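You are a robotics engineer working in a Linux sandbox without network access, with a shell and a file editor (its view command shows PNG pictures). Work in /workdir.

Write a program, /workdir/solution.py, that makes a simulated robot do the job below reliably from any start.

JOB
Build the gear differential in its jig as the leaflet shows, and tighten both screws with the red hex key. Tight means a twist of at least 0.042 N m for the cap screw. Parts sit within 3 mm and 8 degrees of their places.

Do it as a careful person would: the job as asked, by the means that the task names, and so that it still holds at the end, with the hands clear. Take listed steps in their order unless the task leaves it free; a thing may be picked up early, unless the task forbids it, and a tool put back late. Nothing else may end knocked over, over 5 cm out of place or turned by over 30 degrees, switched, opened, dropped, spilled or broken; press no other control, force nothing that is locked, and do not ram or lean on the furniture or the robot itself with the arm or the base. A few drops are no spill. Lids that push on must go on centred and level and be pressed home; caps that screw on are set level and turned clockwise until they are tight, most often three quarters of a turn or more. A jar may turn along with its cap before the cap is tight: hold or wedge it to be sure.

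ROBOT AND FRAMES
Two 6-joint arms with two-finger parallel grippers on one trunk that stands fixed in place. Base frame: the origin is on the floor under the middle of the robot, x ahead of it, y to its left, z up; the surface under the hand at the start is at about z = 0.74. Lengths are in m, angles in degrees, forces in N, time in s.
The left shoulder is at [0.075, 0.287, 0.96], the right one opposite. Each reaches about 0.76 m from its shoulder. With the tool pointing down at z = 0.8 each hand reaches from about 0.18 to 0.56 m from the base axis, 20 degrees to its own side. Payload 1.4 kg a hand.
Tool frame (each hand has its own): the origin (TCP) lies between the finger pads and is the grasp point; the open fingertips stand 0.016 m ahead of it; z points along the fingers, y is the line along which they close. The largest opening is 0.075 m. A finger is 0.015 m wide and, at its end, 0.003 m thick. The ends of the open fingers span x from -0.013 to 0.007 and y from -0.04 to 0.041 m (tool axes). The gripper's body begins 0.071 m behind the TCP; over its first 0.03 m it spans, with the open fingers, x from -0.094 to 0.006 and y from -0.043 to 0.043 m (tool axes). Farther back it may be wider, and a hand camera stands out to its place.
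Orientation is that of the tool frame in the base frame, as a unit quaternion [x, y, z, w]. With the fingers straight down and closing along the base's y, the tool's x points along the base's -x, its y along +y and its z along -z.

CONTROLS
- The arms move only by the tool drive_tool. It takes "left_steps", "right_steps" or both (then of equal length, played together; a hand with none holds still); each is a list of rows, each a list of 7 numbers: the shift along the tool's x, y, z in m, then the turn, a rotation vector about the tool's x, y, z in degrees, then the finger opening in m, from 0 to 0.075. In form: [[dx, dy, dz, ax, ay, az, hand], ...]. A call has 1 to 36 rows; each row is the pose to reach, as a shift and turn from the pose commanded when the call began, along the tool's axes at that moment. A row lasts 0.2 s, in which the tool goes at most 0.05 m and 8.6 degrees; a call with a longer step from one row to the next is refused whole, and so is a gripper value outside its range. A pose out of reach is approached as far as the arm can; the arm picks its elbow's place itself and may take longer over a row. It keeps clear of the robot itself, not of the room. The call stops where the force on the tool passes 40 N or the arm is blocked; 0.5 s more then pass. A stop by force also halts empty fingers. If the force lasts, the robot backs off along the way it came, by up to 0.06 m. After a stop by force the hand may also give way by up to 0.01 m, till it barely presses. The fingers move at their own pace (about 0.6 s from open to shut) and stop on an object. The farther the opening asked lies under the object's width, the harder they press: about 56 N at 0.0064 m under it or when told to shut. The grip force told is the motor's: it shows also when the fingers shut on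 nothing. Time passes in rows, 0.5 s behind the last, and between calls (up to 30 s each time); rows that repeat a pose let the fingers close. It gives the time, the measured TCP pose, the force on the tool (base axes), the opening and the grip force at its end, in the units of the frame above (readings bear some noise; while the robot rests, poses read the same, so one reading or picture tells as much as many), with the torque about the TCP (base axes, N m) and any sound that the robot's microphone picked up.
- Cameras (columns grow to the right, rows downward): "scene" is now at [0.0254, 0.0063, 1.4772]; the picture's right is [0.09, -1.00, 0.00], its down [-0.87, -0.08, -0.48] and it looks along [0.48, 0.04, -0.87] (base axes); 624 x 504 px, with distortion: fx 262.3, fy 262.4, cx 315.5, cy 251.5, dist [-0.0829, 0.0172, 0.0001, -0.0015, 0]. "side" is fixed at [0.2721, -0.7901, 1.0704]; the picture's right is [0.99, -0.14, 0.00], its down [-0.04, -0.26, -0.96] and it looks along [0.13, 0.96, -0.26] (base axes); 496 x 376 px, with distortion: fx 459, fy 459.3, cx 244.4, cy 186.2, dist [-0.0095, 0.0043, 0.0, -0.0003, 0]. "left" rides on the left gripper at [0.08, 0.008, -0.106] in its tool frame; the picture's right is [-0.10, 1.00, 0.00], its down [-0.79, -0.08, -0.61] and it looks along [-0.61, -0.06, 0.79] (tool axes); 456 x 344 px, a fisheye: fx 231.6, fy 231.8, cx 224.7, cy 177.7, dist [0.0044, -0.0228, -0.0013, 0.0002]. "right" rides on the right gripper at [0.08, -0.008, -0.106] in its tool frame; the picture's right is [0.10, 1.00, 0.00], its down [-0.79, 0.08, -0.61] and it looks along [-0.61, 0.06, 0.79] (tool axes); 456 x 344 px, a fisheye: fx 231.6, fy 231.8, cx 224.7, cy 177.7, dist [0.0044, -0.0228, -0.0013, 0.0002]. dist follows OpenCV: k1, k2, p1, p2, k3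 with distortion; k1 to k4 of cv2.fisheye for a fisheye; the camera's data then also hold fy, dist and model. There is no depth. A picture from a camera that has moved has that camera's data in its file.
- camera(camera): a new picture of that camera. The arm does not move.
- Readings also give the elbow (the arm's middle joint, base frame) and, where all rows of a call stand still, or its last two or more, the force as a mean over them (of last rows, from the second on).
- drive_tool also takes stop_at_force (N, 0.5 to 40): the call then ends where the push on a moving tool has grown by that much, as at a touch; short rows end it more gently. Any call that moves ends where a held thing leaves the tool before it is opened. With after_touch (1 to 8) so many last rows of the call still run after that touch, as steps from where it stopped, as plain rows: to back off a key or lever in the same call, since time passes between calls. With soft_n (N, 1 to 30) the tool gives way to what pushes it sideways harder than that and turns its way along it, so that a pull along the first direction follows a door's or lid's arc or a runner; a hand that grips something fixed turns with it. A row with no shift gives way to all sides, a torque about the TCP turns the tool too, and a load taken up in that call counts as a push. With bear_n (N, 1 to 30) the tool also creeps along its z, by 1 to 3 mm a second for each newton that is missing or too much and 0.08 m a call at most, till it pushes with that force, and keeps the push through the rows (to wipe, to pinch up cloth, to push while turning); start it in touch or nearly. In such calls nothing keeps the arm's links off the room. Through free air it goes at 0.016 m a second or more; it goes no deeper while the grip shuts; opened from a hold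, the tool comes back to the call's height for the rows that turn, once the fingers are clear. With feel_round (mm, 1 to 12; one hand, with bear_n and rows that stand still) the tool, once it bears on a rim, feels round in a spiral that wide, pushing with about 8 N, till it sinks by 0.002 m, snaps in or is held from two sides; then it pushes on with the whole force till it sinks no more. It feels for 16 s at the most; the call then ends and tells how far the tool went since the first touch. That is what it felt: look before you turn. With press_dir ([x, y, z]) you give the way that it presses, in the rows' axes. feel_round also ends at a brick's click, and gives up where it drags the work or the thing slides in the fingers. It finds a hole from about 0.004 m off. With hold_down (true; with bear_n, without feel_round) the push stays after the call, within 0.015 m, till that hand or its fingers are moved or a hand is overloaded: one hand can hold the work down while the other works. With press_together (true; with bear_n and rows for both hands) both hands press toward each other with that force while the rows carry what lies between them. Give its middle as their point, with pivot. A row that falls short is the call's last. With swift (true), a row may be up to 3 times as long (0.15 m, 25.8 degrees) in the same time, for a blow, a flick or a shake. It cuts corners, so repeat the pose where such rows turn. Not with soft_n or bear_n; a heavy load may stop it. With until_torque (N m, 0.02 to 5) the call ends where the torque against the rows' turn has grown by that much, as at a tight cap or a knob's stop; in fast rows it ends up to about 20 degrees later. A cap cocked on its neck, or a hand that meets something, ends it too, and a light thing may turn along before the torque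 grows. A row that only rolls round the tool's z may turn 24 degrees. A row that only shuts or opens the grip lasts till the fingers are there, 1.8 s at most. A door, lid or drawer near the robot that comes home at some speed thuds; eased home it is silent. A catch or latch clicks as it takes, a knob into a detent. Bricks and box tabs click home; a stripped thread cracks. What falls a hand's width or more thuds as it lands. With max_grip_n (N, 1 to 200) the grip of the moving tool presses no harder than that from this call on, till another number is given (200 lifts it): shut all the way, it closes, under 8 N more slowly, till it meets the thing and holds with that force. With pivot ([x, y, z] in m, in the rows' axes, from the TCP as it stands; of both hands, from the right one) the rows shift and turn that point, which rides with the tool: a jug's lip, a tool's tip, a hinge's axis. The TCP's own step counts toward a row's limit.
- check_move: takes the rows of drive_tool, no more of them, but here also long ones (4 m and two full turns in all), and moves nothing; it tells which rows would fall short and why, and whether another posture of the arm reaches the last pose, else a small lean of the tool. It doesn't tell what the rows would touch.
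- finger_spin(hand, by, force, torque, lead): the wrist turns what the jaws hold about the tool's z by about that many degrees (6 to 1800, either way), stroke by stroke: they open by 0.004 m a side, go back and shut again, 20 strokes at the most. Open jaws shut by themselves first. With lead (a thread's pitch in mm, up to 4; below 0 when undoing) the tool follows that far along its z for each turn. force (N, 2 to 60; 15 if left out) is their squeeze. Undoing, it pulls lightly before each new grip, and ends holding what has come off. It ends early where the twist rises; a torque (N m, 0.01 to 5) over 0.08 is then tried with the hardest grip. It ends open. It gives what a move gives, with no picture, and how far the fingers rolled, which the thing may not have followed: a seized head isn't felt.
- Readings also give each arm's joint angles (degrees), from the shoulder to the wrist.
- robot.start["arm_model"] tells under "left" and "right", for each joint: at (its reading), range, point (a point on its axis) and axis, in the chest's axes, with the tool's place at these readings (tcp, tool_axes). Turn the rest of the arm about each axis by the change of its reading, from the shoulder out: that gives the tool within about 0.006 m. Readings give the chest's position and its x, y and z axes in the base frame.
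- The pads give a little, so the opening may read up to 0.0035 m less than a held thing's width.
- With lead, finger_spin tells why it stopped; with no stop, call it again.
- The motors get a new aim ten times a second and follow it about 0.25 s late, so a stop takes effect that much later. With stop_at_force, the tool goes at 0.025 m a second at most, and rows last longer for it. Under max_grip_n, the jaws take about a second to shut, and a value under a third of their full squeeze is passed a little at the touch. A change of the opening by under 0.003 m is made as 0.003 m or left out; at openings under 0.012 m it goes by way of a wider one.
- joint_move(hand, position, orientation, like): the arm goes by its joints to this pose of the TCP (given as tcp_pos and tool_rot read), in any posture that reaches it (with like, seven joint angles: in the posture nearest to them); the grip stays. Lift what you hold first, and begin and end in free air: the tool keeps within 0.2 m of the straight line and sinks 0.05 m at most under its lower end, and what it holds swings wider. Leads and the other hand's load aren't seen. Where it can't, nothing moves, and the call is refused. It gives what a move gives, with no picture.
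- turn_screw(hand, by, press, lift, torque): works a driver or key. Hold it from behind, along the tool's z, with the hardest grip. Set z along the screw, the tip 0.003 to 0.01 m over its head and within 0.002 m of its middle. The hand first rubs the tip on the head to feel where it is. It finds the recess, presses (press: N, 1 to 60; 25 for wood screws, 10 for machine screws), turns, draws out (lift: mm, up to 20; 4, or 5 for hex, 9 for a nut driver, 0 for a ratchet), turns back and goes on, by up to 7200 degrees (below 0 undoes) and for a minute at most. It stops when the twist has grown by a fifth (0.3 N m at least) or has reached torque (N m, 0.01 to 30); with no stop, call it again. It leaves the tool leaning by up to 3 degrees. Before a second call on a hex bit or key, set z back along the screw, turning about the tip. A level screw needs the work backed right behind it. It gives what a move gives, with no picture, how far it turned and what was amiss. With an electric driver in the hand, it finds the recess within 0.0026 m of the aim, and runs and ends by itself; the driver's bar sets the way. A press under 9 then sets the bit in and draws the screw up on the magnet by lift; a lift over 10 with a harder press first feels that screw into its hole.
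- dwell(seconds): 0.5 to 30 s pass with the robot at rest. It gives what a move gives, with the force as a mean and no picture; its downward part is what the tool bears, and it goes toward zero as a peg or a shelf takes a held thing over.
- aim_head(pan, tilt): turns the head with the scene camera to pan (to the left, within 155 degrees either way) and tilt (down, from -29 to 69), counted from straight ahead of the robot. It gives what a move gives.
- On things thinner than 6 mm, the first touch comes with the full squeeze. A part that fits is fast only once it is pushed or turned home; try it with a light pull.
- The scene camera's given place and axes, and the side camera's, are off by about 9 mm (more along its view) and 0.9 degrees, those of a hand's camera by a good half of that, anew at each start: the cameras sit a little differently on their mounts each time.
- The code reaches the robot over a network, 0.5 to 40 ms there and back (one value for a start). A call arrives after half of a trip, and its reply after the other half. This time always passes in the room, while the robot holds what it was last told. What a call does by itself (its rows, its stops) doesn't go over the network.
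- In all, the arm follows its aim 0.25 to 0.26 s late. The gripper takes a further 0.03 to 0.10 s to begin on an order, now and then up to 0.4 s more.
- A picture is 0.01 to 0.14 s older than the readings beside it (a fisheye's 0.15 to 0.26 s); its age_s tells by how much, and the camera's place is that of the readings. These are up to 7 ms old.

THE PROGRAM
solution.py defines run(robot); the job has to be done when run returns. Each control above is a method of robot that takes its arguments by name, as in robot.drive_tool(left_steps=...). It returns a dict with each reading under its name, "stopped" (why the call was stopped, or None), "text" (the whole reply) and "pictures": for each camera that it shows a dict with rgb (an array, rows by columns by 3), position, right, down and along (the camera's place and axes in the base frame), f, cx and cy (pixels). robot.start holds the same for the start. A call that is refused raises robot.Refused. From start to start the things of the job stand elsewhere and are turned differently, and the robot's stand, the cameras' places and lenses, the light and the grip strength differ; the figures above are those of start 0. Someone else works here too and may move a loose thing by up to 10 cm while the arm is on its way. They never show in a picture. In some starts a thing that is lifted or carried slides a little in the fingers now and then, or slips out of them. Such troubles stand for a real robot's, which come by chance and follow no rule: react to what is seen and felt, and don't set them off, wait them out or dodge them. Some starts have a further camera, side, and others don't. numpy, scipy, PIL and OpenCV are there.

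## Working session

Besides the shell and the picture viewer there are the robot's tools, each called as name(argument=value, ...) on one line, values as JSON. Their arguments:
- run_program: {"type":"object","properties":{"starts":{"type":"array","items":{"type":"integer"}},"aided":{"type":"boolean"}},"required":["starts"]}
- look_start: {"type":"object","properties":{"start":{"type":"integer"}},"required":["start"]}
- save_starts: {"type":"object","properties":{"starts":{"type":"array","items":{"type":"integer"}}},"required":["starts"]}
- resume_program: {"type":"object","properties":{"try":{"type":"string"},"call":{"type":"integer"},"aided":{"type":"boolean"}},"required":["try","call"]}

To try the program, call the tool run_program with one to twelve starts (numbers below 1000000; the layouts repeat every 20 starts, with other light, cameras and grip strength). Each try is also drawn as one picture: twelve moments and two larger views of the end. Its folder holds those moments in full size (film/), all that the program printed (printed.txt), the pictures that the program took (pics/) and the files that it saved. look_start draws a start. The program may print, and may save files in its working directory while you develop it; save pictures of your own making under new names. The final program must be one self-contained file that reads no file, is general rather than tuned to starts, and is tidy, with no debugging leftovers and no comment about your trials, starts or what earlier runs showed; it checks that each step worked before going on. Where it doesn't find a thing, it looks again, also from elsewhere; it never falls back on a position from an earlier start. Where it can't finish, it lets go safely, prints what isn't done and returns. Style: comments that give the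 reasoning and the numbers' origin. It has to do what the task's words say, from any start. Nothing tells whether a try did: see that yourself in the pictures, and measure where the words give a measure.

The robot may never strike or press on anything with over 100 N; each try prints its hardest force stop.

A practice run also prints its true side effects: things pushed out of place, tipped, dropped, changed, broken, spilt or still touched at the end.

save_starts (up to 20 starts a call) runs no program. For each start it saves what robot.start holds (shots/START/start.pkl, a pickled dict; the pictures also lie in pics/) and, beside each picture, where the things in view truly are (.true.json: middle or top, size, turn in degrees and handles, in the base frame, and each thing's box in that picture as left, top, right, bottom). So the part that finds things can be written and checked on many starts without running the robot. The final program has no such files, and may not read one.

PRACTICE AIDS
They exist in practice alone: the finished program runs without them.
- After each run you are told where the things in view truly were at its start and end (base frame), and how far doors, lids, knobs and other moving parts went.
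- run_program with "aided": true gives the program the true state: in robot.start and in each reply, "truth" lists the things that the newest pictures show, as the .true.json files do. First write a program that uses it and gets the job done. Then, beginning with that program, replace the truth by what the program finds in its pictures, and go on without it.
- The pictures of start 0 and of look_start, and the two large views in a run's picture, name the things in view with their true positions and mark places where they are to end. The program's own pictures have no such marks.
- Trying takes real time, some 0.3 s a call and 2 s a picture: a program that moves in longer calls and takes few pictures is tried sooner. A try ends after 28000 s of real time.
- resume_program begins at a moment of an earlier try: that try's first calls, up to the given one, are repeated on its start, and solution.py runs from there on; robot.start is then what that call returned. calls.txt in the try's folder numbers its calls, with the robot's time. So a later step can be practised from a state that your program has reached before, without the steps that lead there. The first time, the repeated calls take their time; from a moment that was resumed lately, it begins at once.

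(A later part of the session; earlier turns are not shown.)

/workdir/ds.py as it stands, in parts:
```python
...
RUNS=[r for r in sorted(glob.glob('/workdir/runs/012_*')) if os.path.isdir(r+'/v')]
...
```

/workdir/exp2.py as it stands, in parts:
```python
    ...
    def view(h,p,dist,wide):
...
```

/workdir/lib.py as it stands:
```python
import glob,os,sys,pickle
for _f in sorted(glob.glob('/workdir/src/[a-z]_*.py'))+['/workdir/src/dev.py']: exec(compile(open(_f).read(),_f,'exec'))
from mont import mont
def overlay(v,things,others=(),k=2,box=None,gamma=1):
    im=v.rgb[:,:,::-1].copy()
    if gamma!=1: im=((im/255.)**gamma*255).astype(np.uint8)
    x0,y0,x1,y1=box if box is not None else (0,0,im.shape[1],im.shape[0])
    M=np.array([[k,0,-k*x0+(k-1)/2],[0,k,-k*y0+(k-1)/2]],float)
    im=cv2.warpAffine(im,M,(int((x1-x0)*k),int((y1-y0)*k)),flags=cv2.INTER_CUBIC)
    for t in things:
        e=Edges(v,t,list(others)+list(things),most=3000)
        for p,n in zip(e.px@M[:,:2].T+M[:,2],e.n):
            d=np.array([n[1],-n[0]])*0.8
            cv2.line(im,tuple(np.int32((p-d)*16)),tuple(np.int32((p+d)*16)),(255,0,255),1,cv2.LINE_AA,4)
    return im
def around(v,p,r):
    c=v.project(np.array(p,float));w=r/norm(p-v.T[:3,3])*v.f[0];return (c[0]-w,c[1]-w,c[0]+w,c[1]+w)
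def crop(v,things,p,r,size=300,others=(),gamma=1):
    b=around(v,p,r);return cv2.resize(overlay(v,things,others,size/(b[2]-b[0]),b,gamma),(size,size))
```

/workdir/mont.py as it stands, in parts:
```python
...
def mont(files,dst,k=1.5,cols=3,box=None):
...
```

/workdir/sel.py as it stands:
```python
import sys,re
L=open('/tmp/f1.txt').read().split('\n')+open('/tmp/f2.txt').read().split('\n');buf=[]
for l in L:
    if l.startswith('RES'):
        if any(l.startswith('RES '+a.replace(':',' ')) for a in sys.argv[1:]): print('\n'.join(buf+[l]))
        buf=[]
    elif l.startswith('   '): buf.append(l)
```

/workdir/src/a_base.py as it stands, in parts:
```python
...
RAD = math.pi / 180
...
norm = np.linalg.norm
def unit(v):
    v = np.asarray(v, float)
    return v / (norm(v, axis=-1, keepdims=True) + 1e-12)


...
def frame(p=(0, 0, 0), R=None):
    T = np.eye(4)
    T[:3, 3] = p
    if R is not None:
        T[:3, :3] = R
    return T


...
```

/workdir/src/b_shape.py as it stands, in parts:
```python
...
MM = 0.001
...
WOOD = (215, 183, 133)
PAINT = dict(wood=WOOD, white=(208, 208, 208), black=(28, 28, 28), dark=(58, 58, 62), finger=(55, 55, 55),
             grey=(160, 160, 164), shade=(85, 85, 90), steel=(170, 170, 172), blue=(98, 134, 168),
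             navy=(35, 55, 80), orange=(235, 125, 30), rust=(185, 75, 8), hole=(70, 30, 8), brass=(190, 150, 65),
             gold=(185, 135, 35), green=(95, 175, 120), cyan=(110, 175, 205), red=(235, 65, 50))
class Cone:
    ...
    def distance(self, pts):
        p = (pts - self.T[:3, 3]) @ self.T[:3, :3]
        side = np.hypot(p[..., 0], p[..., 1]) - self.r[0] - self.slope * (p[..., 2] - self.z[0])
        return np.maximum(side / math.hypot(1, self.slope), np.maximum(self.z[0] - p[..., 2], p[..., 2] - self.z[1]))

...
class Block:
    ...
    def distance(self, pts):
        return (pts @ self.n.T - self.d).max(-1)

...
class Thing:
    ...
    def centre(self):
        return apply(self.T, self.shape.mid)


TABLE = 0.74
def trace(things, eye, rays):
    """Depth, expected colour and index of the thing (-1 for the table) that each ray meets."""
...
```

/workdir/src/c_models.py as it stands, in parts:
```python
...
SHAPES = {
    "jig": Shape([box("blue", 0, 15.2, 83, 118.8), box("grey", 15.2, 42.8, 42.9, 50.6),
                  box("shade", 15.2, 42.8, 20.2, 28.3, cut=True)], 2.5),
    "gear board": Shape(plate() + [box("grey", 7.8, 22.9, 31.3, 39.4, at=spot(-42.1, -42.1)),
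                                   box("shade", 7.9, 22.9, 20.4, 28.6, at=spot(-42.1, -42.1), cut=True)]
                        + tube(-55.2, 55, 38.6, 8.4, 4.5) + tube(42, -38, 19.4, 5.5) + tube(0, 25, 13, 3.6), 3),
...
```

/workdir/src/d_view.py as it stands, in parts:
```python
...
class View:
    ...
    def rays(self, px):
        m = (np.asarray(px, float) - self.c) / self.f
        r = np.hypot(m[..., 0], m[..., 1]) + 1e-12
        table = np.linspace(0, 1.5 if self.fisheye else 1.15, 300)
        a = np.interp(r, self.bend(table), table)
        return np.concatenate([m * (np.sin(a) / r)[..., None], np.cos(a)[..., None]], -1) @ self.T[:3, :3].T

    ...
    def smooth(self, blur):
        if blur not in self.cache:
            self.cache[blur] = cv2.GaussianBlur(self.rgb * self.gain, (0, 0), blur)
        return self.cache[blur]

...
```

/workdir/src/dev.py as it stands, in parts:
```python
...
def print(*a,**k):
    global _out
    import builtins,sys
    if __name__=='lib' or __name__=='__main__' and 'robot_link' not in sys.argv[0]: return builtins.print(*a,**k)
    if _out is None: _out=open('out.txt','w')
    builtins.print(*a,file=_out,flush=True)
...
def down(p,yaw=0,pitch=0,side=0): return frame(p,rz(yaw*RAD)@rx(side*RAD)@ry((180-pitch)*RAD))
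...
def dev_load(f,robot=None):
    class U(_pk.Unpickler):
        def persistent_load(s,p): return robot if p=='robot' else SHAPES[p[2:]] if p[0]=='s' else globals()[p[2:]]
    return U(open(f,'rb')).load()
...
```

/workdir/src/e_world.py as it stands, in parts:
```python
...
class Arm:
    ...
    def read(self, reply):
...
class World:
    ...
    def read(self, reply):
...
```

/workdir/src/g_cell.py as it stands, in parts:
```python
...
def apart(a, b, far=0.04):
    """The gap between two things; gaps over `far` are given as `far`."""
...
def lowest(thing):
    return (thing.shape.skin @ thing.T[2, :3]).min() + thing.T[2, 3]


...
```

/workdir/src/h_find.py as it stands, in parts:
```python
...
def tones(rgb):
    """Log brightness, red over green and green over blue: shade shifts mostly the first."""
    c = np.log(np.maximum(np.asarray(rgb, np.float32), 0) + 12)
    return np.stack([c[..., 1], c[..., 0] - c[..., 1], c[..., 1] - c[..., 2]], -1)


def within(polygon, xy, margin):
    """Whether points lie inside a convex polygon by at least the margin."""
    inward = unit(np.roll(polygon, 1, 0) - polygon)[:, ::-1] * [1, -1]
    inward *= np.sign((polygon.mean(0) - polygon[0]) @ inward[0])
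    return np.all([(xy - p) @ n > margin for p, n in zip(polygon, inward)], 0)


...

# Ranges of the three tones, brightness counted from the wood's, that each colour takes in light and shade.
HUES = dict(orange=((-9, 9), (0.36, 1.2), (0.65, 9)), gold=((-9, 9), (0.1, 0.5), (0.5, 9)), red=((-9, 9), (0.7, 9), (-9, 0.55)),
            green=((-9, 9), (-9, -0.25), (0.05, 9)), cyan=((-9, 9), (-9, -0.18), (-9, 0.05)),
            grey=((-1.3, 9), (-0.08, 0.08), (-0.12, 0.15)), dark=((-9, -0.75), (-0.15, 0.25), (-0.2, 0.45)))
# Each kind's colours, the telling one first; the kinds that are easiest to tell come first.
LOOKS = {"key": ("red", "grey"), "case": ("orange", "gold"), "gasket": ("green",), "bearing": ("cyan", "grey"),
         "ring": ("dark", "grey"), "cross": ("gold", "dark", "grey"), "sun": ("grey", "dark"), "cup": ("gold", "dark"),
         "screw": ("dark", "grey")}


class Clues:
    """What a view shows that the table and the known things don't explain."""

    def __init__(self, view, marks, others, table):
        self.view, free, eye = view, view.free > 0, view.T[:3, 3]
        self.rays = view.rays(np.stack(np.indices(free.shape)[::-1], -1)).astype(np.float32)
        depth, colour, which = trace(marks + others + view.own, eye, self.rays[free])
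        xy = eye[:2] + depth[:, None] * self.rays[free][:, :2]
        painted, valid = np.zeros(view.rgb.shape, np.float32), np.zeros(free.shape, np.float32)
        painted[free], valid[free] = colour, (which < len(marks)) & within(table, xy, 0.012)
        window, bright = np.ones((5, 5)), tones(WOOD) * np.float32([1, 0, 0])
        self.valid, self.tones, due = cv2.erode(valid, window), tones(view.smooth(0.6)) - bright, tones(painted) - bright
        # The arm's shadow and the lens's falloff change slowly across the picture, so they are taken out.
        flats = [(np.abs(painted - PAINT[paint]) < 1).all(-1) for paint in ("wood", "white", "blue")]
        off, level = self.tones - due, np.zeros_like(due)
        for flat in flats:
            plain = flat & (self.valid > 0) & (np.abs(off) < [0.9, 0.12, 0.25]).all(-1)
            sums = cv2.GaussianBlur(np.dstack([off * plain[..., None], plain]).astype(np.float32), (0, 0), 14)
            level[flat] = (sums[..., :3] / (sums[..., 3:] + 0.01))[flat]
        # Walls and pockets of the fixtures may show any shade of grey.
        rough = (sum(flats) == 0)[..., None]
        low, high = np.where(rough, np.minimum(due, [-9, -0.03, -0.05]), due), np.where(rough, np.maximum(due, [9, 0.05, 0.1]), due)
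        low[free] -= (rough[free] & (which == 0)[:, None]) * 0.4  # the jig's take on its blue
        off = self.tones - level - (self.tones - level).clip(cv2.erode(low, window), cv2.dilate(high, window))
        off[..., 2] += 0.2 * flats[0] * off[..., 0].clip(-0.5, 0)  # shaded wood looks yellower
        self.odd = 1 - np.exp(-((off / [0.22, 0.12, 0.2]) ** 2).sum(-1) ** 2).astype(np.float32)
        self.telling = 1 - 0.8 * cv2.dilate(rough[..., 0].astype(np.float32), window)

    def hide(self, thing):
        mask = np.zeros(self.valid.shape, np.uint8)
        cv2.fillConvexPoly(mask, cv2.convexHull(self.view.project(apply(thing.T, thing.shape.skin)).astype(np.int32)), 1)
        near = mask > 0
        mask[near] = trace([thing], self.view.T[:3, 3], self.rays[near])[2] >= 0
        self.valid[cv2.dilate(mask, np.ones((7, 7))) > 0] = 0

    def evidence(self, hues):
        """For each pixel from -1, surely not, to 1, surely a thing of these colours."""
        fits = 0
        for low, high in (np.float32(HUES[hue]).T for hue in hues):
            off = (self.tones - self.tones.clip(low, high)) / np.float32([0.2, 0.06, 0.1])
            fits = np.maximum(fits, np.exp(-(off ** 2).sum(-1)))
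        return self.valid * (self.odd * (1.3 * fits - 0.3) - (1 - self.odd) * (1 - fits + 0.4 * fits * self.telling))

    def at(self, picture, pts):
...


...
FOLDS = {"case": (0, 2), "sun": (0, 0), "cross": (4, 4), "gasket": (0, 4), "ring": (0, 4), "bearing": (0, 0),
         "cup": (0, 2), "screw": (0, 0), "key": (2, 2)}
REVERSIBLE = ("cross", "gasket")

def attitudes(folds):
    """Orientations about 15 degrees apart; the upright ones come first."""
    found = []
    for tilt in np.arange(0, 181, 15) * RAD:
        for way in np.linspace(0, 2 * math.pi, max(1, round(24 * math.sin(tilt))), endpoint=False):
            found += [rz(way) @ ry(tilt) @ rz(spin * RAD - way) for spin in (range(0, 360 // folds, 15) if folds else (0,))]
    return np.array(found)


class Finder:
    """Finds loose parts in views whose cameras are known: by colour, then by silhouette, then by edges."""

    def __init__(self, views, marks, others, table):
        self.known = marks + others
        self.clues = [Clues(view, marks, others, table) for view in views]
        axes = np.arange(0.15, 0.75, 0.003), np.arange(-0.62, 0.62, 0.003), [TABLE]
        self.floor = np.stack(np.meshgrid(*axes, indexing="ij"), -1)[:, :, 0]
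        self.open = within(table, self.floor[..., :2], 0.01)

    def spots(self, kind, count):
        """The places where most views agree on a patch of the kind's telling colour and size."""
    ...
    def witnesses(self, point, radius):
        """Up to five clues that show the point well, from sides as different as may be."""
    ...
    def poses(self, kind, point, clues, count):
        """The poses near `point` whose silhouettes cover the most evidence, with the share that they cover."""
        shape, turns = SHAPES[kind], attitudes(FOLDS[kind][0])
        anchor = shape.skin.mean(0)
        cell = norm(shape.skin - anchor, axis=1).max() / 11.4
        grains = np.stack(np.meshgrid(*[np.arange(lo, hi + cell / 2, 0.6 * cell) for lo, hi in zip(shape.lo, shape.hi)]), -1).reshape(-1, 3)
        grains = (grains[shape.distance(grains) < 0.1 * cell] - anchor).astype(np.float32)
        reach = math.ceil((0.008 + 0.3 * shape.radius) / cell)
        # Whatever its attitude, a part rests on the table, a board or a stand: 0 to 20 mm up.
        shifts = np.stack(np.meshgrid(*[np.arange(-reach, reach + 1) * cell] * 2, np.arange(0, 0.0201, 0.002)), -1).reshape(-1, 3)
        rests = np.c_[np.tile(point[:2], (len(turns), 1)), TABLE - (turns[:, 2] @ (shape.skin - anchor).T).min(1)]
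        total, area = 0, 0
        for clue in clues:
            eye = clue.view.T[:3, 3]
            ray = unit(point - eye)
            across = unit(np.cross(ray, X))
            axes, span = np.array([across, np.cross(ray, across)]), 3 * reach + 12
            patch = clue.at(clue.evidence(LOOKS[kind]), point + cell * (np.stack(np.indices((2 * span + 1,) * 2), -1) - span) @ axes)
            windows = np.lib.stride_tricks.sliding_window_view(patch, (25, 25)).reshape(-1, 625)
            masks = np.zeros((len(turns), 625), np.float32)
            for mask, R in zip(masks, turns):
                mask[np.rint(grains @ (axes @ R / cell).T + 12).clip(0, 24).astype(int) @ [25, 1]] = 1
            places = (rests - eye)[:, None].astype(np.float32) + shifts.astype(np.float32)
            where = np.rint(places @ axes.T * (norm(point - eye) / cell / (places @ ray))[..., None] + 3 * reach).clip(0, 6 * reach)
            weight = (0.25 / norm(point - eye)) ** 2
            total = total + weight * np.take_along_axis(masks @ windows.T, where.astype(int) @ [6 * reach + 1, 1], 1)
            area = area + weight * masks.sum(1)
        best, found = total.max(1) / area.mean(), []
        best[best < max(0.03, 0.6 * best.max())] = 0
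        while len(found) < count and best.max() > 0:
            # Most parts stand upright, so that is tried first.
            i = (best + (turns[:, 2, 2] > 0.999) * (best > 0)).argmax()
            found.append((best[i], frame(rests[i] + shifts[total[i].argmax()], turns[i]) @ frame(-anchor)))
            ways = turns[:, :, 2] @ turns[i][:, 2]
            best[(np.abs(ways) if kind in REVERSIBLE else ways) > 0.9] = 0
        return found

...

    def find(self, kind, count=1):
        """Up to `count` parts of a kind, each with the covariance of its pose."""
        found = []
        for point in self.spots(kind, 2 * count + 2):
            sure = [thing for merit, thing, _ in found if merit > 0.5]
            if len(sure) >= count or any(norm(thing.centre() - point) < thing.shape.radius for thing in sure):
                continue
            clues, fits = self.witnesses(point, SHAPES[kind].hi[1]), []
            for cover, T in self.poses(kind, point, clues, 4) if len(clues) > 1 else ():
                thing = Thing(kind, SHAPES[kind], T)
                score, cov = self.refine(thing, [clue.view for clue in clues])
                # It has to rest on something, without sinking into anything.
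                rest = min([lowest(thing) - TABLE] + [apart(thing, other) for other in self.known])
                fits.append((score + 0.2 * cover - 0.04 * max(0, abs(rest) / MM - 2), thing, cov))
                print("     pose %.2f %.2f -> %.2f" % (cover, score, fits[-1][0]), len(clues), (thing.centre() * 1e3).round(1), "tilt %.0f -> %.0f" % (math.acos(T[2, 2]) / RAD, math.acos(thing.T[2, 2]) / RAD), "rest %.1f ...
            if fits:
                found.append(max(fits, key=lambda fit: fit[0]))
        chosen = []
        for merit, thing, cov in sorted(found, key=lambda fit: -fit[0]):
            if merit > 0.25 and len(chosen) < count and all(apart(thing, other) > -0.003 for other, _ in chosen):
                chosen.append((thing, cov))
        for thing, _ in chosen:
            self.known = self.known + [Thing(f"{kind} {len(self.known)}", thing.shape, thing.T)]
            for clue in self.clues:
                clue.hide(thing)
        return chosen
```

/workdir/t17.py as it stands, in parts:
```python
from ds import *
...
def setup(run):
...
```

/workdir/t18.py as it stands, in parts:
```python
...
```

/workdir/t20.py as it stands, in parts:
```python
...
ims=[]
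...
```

View /workdir/view/a.png

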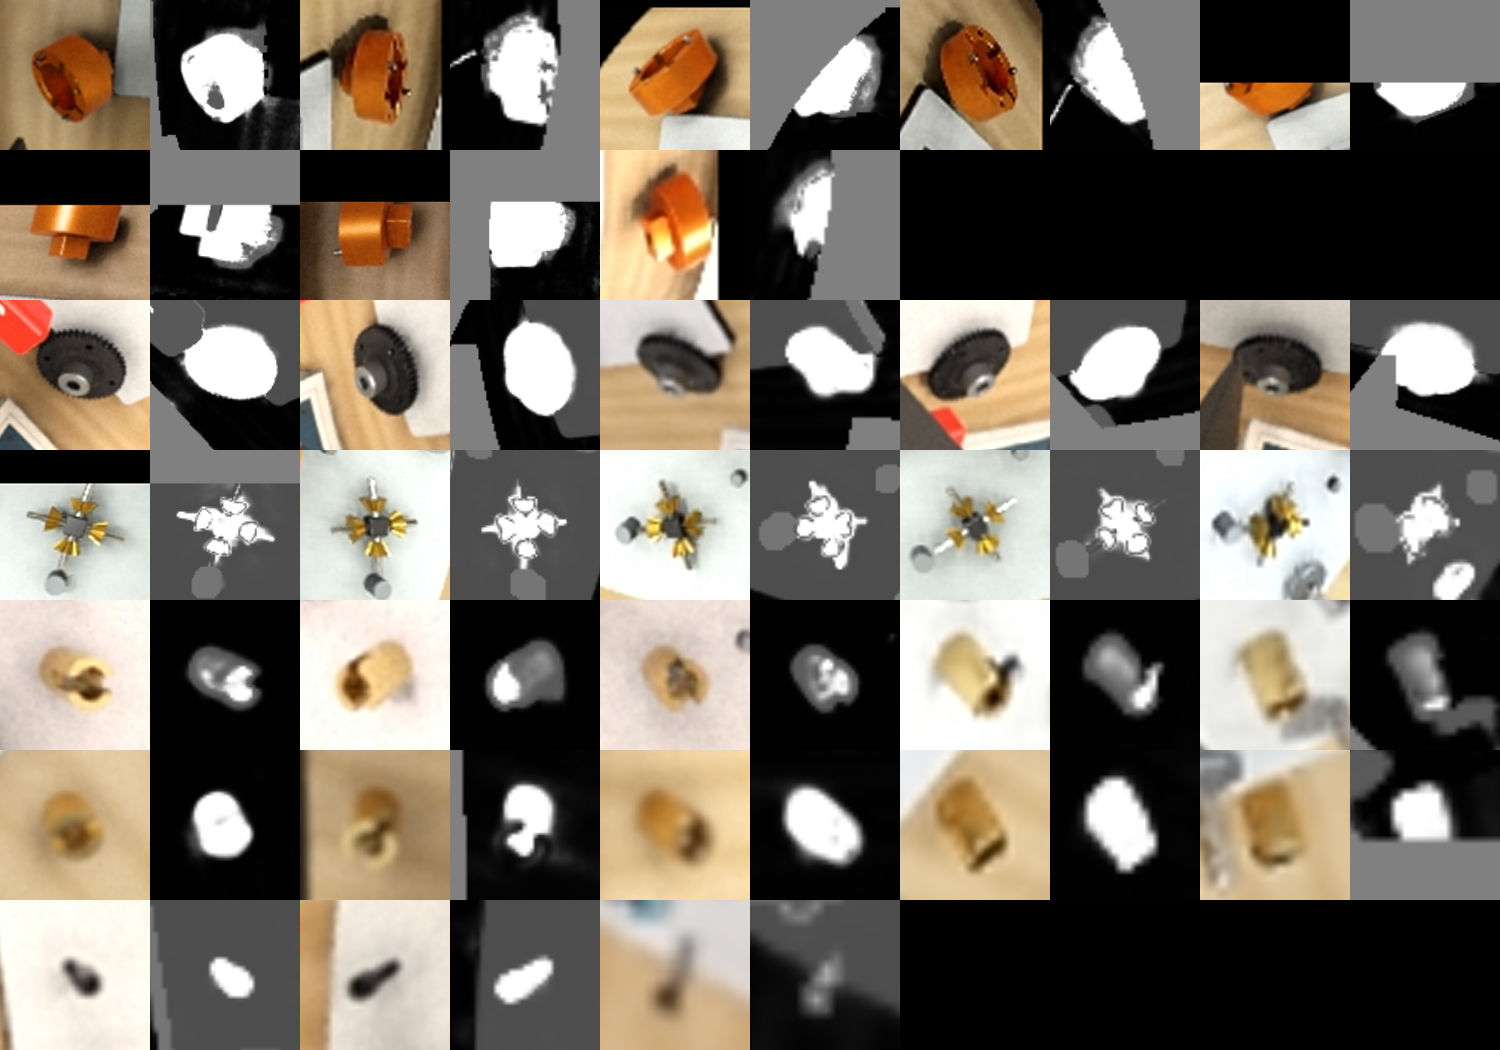

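```bash
cd /workdir && python3 - <<'E'
s=open('src/h_find.py').read()
i=s.index('# Ranges of the three tones');j=s.index('    def hide(')
s=s[:i]+'''# Ranges of the three tones, brightness counted from the wood's, that each colour takes in light and shade.
HUES = dict(orange=((-9, 9), (0.36, 9), (0.55, 9)), glare=((-0.2, 9), (0.1, 0.4), (0.3, 9)), red=((-9, 9), (0.7, 9), (-9, 0.5)),
            gold=((-1.2, 9), (0.1, 0.4), (0.5, 9)), brass=((-1.6, 9), (0.05, 0.45), (0.22, 9)),
            green=((-9, 9), (-9, -0.25), (0.05, 9)), cyan=((-9, 9), (-9, -0.18), (-9, 0.05)),
            grey=((-1.3, 9), (-0.08, 0.08), (-0.12, 0.15)), dark=((-9, -0.7), (-0.15, 0.2), (-0.2, 0.28)))
# Each kind's colours, the telling one first; the kinds that are easiest to tell come first.
LOOKS = {"key": ("red", "grey"), "case": ("orange", "glare"), "gasket": ("green",), "bearing": ("cyan", "grey"),
         "ring": ("dark", "grey"), "cross": ("gold", "brass", "dark", "grey"), "sun": ("grey", "dark"),
         "cup": ("brass",), "screw": ("dark", "grey")}


class Clues:
    """What a view shows that the table and the known things don't explain."""

    def __init__(self, view, marks, others, table):
        self.view, free, eye = view, view.free > 0, view.T[:3, 3]
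        self.rays = view.rays(np.stack(np.indices(free.shape)[::-1], -1)).astype(np.float32)
        painted, depth, which = np.zeros(view.rgb.shape, np.float32), np.zeros(free.shape), np.full(free.shape, 99)
        depth[free], painted[free], which[free] = trace(marks + others + view.own, eye, self.rays[free])
        window, bright = np.ones((5, 5)), tones(WOOD) * np.float32([1, 0, 0])
        self.valid = cv2.erode((which < len(marks)).astype(np.float32), window)
        self.tones, due = tones(view.smooth(0.6)) - bright, tones(painted) - bright
        beyond = ~within(table, eye[:2] + depth[..., None] * self.rays[..., :2], 0.015)
        flats = [(np.abs(painted - PAINT[paint]) < 1).all(-1) & ~beyond for paint in ("wood", "white", "blue")]
        # The arm's shadow and the lens's falloff change slowly across the picture, so they are taken out.
        seen = self.tones.copy()
        for flat in flats:
            plain = flat & (self.valid > 0) & (np.abs(self.tones - due) < [0.9, 0.12, 0.25]).all(-1)
            sums = cv2.GaussianBlur(np.dstack([(self.tones - due) * plain[..., None], plain]).astype(np.float32), (0, 0), 14)
            seen[flat] -= (sums[..., :3] / (sums[..., 3:] + 0.01))[flat]
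        # The fixtures' walls may show any grey, the jig's also its blue, and the room any grey or brown.
        rough, low, high = sum(flats) == 0, due.copy(), due.copy()
        low[rough], high[rough] = (-9, -0.03, -0.05), (9, 0.05, 0.1)
        low[rough & (which == 0)], high[beyond] = (-9, -0.6, -0.5), (9, 0.3, 0.6)
        off = seen - seen.clip(cv2.erode(low, window), cv2.dilate(high, window))
        # Wood in a thing's shadow is darker and yellower.
        shade = flats[0] * off[..., 0].clip(-0.9, 0)
        off -= shade[..., None] * np.float32([0.7, -0.04, -0.2])
        self.odd = 1 - np.exp(-((off / [0.22, 0.12, 0.2]) ** 2).sum(-1) ** 2).astype(np.float32)
        self.telling = 1 - 0.8 * cv2.dilate(rough.astype(np.float32), window)

'''+s[j:]
s=s.replace("within(table, self.floor[..., :2], 0.01)","within(table, self.floor[..., :2], 0.02)")
s=s.replace('''        shape, turns = SHAPES[kind], attitudes(FOLDS[kind][0])
''','''        shape, turns = SHAPES[kind], attitudes(FOLDS[kind][0], 180 if kind == "sun" else 105)
''').replace('''def attitudes(folds):
    """Orientations about 15 degrees apart; the upright ones come first."""
    found = []
    for tilt in np.arange(0, 181, 15) * RAD:''','''def attitudes(folds, most):
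    """Orientations about 15 degrees apart, tilted by up to `most` degrees."""
    found = []
    for tilt in np.arange(0, most + 1, 15) * RAD:''')
s=s.replace('''            for cover, T in self.poses(kind, point, clues, 4) if len(clues) > 1 else ():''','''            for T in self.poses(kind, point, clues, 5) if len(clues) > 1 else ():''')
s=s.replace('''            found.append((best[i], frame(rests[i] + shifts[total[i].argmax()], turns[i]) @ frame(-anchor)))''','''            found.append(frame(rests[i] + shifts[total[i].argmax()], turns[i]) @ frame(-anchor))''').replace("whose silhouettes cover the most evidence, with the share that they cover.","whose silhouettes cover the most evidence.")
s=s.replace('''            best[(np.abs(ways) if kind in REVERSIBLE else ways) > 0.9] = 0''','''            best[(np.abs(ways) if kind in REVERSIBLE else ways) > (0.98 if turns[i, 2, 2] > 0.999 else 0.9)] = 0''')
s=s.replace('''                # It has to rest on something, without sinking into anything.
                rest = min([lowest(thing) - TABLE] + [apart(thing, other) for other in self.known])
                fits.append((score + 0.2 * cover - 0.04 * max(0, abs(rest) / MM - 2), thing, cov))
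''','''                # It has to rest on something, without sinking into anything.
                rest = min([lowest(thing) - TABLE] + [apart(thing, other) for other in self.known])
                cover = self.cover(thing, clues)
                fits.append((score + 0.4 * cover - 0.04 * max(0, abs(rest) / MM - 2), thing, cov))
''')
s=s.replace('''    def find(self, kind, count=1):''','''    def cover(self, thing, clues):
        """The evidence within a part's silhouette, less the like evidence just outside it, as a share of its area."""
        grid, total, area = 1.3 * thing.shape.radius * (np.stack(np.indices((61, 61)), -1) / 30 - 1), 0, 1e-9
        for clue in clues:
            eye = clue.view.T[:3, 3]
            pts = thing.centre() + grid @ across(thing.centre() - eye)
            inside = (trace([thing], eye, unit(pts - eye).reshape(-1, 3))[2] >= 0).reshape(61, 61)
            rim = (cv2.dilate(inside.astype(np.uint8), np.ones((9, 9))) > 0) & ~inside
            seen, weight = clue.at(clue.evidence(LOOKS[thing.name]), pts), norm(thing.centre() - eye) ** -2
            total += weight * (seen[inside].sum() - seen[rim].clip(0).sum())
            area += weight * (clue.at(clue.valid, pts)[inside].sum() + 0.1 * inside.sum())
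        return total / area

    def find(self, kind, count=1):''')
s=s.replace('''            ray = unit(point - eye)
            across = unit(np.cross(ray, X))
            axes, span = np.array([across, np.cross(ray, across)]), 3 * reach + 12
''','''            ray, axes, span = unit(point - eye), across(point - eye), 3 * reach + 12
''').replace('''class Finder:''','''def across(ray):
    """Two axes square to a ray that points down."""
    side = unit(np.cross(ray, X))
    return np.array([side, np.cross(unit(ray), side)])


class Finder:''')
s=s.replace('''        fits = 0
        for low, high in (np.float32(HUES[hue]).T for hue in hues):
            off = (self.tones - self.tones.clip(low, high)) / np.float32([0.2, 0.06, 0.1])
            fits = np.maximum(fits, np.exp(-(off ** 2).sum(-1)))
        return self.valid * (self.odd * (1.3 * fits - 0.3) - (1 - self.odd) * (1 - fits + 0.4 * fits * self.telling))
''','''        if hues not in self.cache:
            fits = 0
            for low, high in (np.float32(HUES[hue]).T for hue in hues):
                off = (self.tones - self.tones.clip(low, high)) / np.float32([0.2, 0.06, 0.1])
                fits = np.maximum(fits, np.exp(-(off ** 2).sum(-1)))
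            self.cache = {hues: self.odd * (1.3 * fits - 0.3) - (1 - self.odd) * (1 - fits + 0.4 * fits * self.telling)}
        return self.valid * self.cache[hues]
''').replace("self.view, free, eye = view, view.free > 0, view.T[:3, 3]","self.view, self.cache, free, eye = view, {}, view.free > 0, view.T[:3, 3]")
s=s.replace("if merit > 0.5]","if merit > 0.65]").replace("if merit > 0.25 and","if merit > 0.35 and")
open('src/h_find.py','w').write(s)
E
cat > ft.sh <<'E'
export OMP_NUM_THREADS=1 OPENBLAS_NUM_THREADS=1; (python3 t18.py 0 1 2 3 4 > /tmp/f1.txt 2>&1 &  python3 t18.py 5 6 7 8 9 > /tmp/f2.txt 2>&1; wait); cat /tmp/f1.txt /tmp/f2.txt | grep -E "RES|Error|line" | grep -E "BAD|MISS|Error|line"
E
bash ft.sh
```

```text
RES 22 screw  | [-1.  1. -1.] tilt 0/0 yaw -0 MISSING 1.9s
RES 23 screw  | [-0. -0. -1.] tilt 0/0 yaw -0 MISSING 1.3s
RES 24 key  MISSING 3.6s
RES 27 screw  | [-0.  0. -0.] tilt 0/0 yaw 0 MISSING 2.5s
RES 32 screw  | [-1.  1. -1.] tilt 0/0 yaw 0 MISSING 2.1s
RES 35 screw  MISSING 1.5s
RES 37 screw  | [-0.  1. -1.] tilt 0/0 yaw 0 | [-172.  411.   -5.] tilt 88/0 yaw 0 BAD  2.3s
```

```bash
cd /workdir && python3 sel.py 24:key 22:screw 23:screw 27:screw 35:screw 37:screw; cat /tmp/f1.txt /tmp/f2.txt | grep RES | grep -E " (case|cup|ring) " | cut -c5-; python3 t20.py 22:screw:1 23:screw:0 23:screw:1 35:screw:0 37:screw:1 >/dev/null
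```

```text
   spot screw [ 318. -323.  760.] 0.37
   spot screw [ 378. -140.  755.] 0.34
   spot screw [363. 265. 746.] 0.22
   spot screw [249. 175. 752.] 0.21
   spot screw [ 336. -218.  746.] 0.17
   spot screw [ 399. -560.  768.] 0.16
     pose 0.54 0.96 -> 1.18 4 [ 318.5 -321.4  755.8] tilt 0 -> 0 rest -1.1
     pose 0.54 0.96 -> 1.18 4 [ 318.5 -321.4  755.7] tilt 15 -> 0 rest -1.1
     pose 0.37 0.77 -> 0.91 4 [ 318.2 -319.8  756.9] tilt 30 -> 14 rest -0.1
     pose 0.54 0.96 -> 1.18 4 [ 318.5 -321.4  755.7] tilt 15 -> 0 rest -1.1
     pose 0.29 0.72 -> 0.83 4 [ 318.6 -325.   756.2] tilt 45 -> 27 rest -0.5
     pose -0.30 0.26 -> 0.14 3 [357.2 264.2 772.7] tilt 45 -> 47 rest -1.8
     pose -0.03 0.14 -> 0.12 3 [357.2 259.  768.7] tilt 45 -> 46 rest 0.2
     pose 0.11 0.17 -> 0.18 3 [358.  265.7 766. ] tilt 105 -> 105 rest 2.7
     pose 0.05 0.14 -> 0.16 3 [357.2 258.9 764.8] tilt 105 -> 105 rest -0.3
     pose -0.11 0.18 -> 0.13 3 [362.  266.7 768.1] tilt 45 -> 48 rest 0.8
RES 22 screw  | [-1.  1. -1.] tilt 0/0 yaw -0 MISSING 1.9s
   spot screw [303. 151. 752.] 0.49
   spot screw [285. 148. 755.] 0.43
   spot screw [ 420. -344.  755.] 0.38
   spot screw [ 285. -353.  752.] 0.37
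   spot screw [318. 148. 752.] 0.31
   spot screw [318. 106. 752.] 0.21
     pose 0.26 0.93 -> 1.04 4 [ 420.6 -343.2  747.9] tilt 15 -> 0 rest -1.1
RES 23 screw  | [-0. -0. -1.] tilt 0/0 yaw -0 MISSING 1.3s
   spot key [ 540. -269.  837.] 0.54
   spot key [ 609. -323.  755.] 0.43
   spot key [ 612. -242.  746.] 0.31
   spot key [ 645. -377.  755.] 0.11
     pose 0.08 0.25 -> 0.29 4 [ 538.8 -291.1  793. ] tilt 0 -> 0 rest -1.8
     pose 0.45 0.26 -> 0.33 4 [ 561.  -281.8  795.8] tilt 30 -> 26 rest 4.8
     pose 0.26 0.30 -> -0.22 4 [ 575.1 -309.6  796.3] tilt 45 -> 46 rest 17.6
     pose -0.19 0.22 -> -0.19 4 [ 577.6 -264.   787.4] tilt 60 -> 61 rest 10.3
     pose 0.22 0.25 -> 0.06 4 [ 525.5 -280.9  795.2] tilt 45 -> 39 rest 9.1
     pose 0.01 0.17 -> 0.07 4 [ 607.  -305.2  771.1] tilt 60 -> 58 rest 4.7
     pose -0.20 0.15 -> -0.37 4 [ 555.9 -311.8  787.2] tilt 105 -> 110 rest 13.1
     pose -0.00 0.14 -> 0.11 4 [ 607.2 -290.1  769.5] tilt 60 -> 57 rest 2.6
     pose -0.15 0.14 -> -0.25 4 [ 625.8 -310.4  780.3] tilt 90 -> 93 rest 10.3
     pose -0.11 0.14 -> 0.00 4 [ 551.3 -292.2  777.4] tilt 90 -> 90 rest 4.3
     pose -0.15 0.13 -> -0.02 5 [ 611.5 -254.7  768. ] tilt 60 -> 62 rest 4.4
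     pose -0.14 0.13 -> 0.07 5 [ 610.  -274.4  768. ] tilt 60 -> 56 rest 0.6
     pose -0.15 0.10 -> 0.04 5 [ 551.2 -279.2  780.3] tilt 105 -> 103 rest 1.0
     pose -0.36 0.12 -> -0.05 5 [ 597.  -243.9  769.7] tilt 60 -> 57 rest 2.7
     pose -0.04 0.09 -> -0.23 5 [ 612.5 -254.5  781.6] tilt 90 -> 86 rest 9.6
RES 24 key  MISSING 3.6s
   spot screw [261. 214. 746.] 0.57
   spot screw [ 324. -338.  752.] 0.43
   spot screw [264. 184. 760.] 0.29
   spot screw [258. 229. 768.] 0.26
   spot screw [ 246. -164.  752.] 0.23
   spot screw [246. 217. 746.] 0.23
     pose -0.12 0.23 -> 0.19 2 [260.5 214.4 749.9] tilt 0 -> 9 rest -1.4
     pose 0.04 0.17 -> 0.19 2 [256.1 218.2 743.3] tilt 75 -> 73 rest -1.0
     pose 0.14 0.18 -> 0.24 2 [256.1 218.2 746.1] tilt 105 -> 104 rest -0.2
     pose 0.01 0.13 -> 0.14 2 [256.2 218.4 744.3] tilt 90 -> 91 rest 0.2
     pose 0.06 0.16 -> 0.18 2 [257.4 218.5 746.5] tilt 60 -> 62 rest -0.7
     pose -0.32 0.37 -> 0.25 2 [262.1 213.6 751.1] tilt 0 -> 0 rest -1.5
     pose 0.10 0.24 -> 0.28 2 [256.1 218.5 744.6] tilt 60 -> 59 rest -1.5
     pose 0.02 0.14 -> 0.15 2 [256.2 218.4 744.6] tilt 90 -> 91 rest 0.2
     pose 0.14 0.20 -> 0.25 2 [255.9 218.5 746.7] tilt 105 -> 104 rest 0.0
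     pose 0.04 0.20 -> 0.21 2 [256.8 218.7 748.1] tilt 60 -> 60 rest -0.0
     pose 0.37 0.90 -> 1.04 3 [ 245.8 -164.8  748.7] tilt 0 -> 0 rest -0.3
     pose 0.36 0.90 -> 1.04 3 [ 245.8 -164.8  748.7] tilt 15 -> 0 rest -0.3
RES 27 screw  | [-0.  0. -0.] tilt 0/0 yaw 0 MISSING 2.5s
   spot screw [ 375. -368.  746.] 0.35
   spot screw [387. 196. 746.] 0.35
   spot screw [ 255. -194.  752.] 0.29
   spot screw [ 747. -422.  768.] 0.11
   spot screw [ 255. -209.  768.] 0.08
   spot screw [207. 229. 752.] 0.07
RES 35 screw  MISSING 1.5s
   spot screw [261. 181. 755.] 0.41
   spot screw [ 378. -314.  746.] 0.38
   spot screw [ 435. -233.  760.] 0.35
   spot screw [ 438. -440.  760.] 0.3
   spot screw [ 450. -449.  746.] 0.23
   spot screw [ 432. -428.  768.] 0.21
     pose -0.07 0.37 -> 0.35 2 [262.6 181.5 757. ] tilt 0 -> 11 rest -1.4
     pose 0.14 0.27 -> 0.33 2 [263.  177.4 744.6] tilt 60 -> 62 rest -1.1
     pose 0.29 0.42 -> 0.53 2 [262.4 176.7 752. ] tilt 90 -> 88 rest 1.2
     pose -0.22 0.23 -> 0.14 2 [256.1 186.3 750.6] tilt 90 -> 89 rest 0.4
     pose 0.18 0.38 -> 0.45 2 [262.9 176.3 750.1] tilt 75 -> 77 rest 0.6
     pose 0.21 0.94 -> 1.03 3 [ 433.6 -233.1  756.3] tilt 0 -> 0 rest -0.5
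     pose 0.17 0.77 -> 0.84 3 [ 432.3 -232.4  756.3] tilt 30 -> 16 rest -0.6
     pose 0.16 0.61 -> 0.57 3 [ 428.2 -230.9  760.4] tilt 75 -> 69 rest 4.6
     pose 0.16 0.61 -> 0.48 3 [ 428.5 -229.9  762.9] tilt 105 -> 96 rest 6.8
     pose 0.22 0.94 -> 1.02 3 [ 433.5 -233.1  756.3] tilt 15 -> 0 rest -0.5
RES 37 screw  | [-0.  1. -1.] tilt 0/0 yaw 0 | [-172.  411.   -5.] tilt 88/0 yaw 0 BAD  2.3s
22 case  | [ 0.  0. -1.] tilt 0/0 yaw 0  3.4s
22 ring  | [-0.  0.  0.] tilt 1/0 yaw -0  2.8s
22 cup  | [-1.  0. -1.] tilt 94/88 yaw -17  1.7s
23 case  | [ 0.  0. -0.] tilt 1/2 yaw 0  5.0s
23 ring  | [ 0. -0. -0.] tilt 13/12 yaw 0  2.7s
23 cup  | [ 1. -0.  0.] tilt 0/0 yaw 90  2.2s
24 case  | [ 0. -0.  0.] tilt 87/87 yaw 2  4.2s
24 ring  | [ 1.  1. -1.] tilt 15/14 yaw 0  3.0s
24 cup  | [-0. -1. -0.] tilt 88/90 yaw 9  5.3s
26 case  | [ 0. -0. -0.] tilt 87/87 yaw -28  5.7s
26 ring  | [-0. -0. -1.] tilt 17/15 yaw 2  4.1s
26 cup  | [ 1. -1. -0.] tilt 94/90 yaw -1  5.8s
27 case  | [ 0. -0. -1.] tilt 45/45 yaw -0  6.1s
27 ring  | [ 0. -0.  0.] tilt 1/0 yaw -0  4.8s
27 cup  | [ 0. -0. -1.] tilt 0/0 yaw 90  5.8s
29 case  | [-1. -0. -1.] tilt 0/0 yaw 0  5.1s
29 ring  | [-0.  0. -1.] tilt 12/11 yaw 1  3.7s
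29 cup  | [ 0. -0. -1.] tilt 0/0 yaw -90  2.1s
31 case  | [ 0. -0. -1.] tilt 0/0 yaw 1  4.1s
31 ring  | [ 0.  0. -0.] tilt 15/14 yaw 0  2.7s
31 cup  | [1. 0. 0.] tilt 89/90 yaw 3  2.1s
32 case  | [ 0. -1.  0.] tilt 1/2 yaw -0  4.2s
32 ring  | [-0.  0. -1.] tilt 12/10 yaw -1  1.3s
32 cup  | [ 1. -1. -0.] tilt 0/0 yaw 86  2.3s
35 case  | [ 2. -0.  0.] tilt 89/87 yaw 4  3.0s
35 ring  | [-0.  1.  0.] tilt 1/0 yaw 0  3.9s
35 cup  | [-0. -0. -0.] tilt 0/0 yaw -87  2.8s
37 case  | [-4.  1.  1.] tilt 45/45 yaw -2  20.3s
37 ring  | [-0.  1. -1.] tilt 12/11 yaw 0  4.7s
37 cup  | [ 0. -1. -0.] tilt 0/0 yaw 88  5.7s
```

```bash
cd /workdir && python3 - <<'E'
s=open('src/h_find.py').read()
s=s.replace("cell = norm(shape.skin - anchor, axis=1).max() / 11.4","cell = min(0.0032, norm(shape.skin - anchor, axis=1).max() / 11.4)")
s=s.replace("grains = (grains[shape.distance(grains) < 0.1 * cell] - anchor).astype(np.float32)","grains = grains[(shape.distance(grains) < 0.1 * cell) & (norm(grains - anchor, axis=1) < 12.4 * cell)] - anchor")
s=s.replace(".T + 12).clip(0, 24).astype(int)",".T + 12).astype(int)")
s=s.replace("reach = math.ceil((0.008 + 0.3 * shape.radius) / cell)","reach = math.ceil((0.006 + 0.4 * shape.radius) / cell)")
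s=s.replace('''        best[best < max(0.03, 0.6 * best.max())] = 0
''','''        best += 0.25 - max(0.1, best.max())
''')
s=s.replace("best[(np.abs(ways) if kind in REVERSIBLE else ways) > (0.98 if turns[i, 2, 2] > 0.999 else 0.9)] = 0","best[(np.abs(ways) if kind in REVERSIBLE else ways) > (0.98 if turns[i, 2, 2] > 0.999 else 0.9)] = 0")
s=s.replace("if merit > 0.35 and","if merit > (0.65 if kind == \"screw\" else 0.45) and").replace("self.spots(kind, 2 * count + 2)","self.spots(kind, 3 * count + 1)")
s=s.replace('''                print("     pose''','''                print("     pose''')
open('src/h_find.py','w').write(s)
E
bash ft.sh; cat > t21.py <<'E'
from t17 import *
ims=[]
for a in sys.argv[1:]:
    s,kind,*k=a.split(':');i=[i for i,r in enumerate(RUNS) if r.endswith(s)][0];T,V,M,walls,table=setup(RUNS[i]);F=Finder(V,M,walls,table);al=dev_load('/tmp/found%d.pkl'%i)
    t=[t for t in al if t.name==kind][int(k[0]) if k else 0];cl=F.witnesses(t.centre(),SHAPES[kind].hi[1])[:4]
    ims+=[crop(c.view,d,t.centre(),t.shape.radius*1.15,220,others=M,gamma=.8) for c in cl for d in([],[t])]+[np.zeros((220,220,3),np.uint8)]*(8-2*len(cl))
mont(ims,'view/a.png',1,8)
E
python3 t21.py 37:case 27:case 26:case 24:case > /dev/null
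```

```text
RES 37 case  | [-5. -8.  3.] tilt 86/45 yaw -17 BAD  19.8s
```

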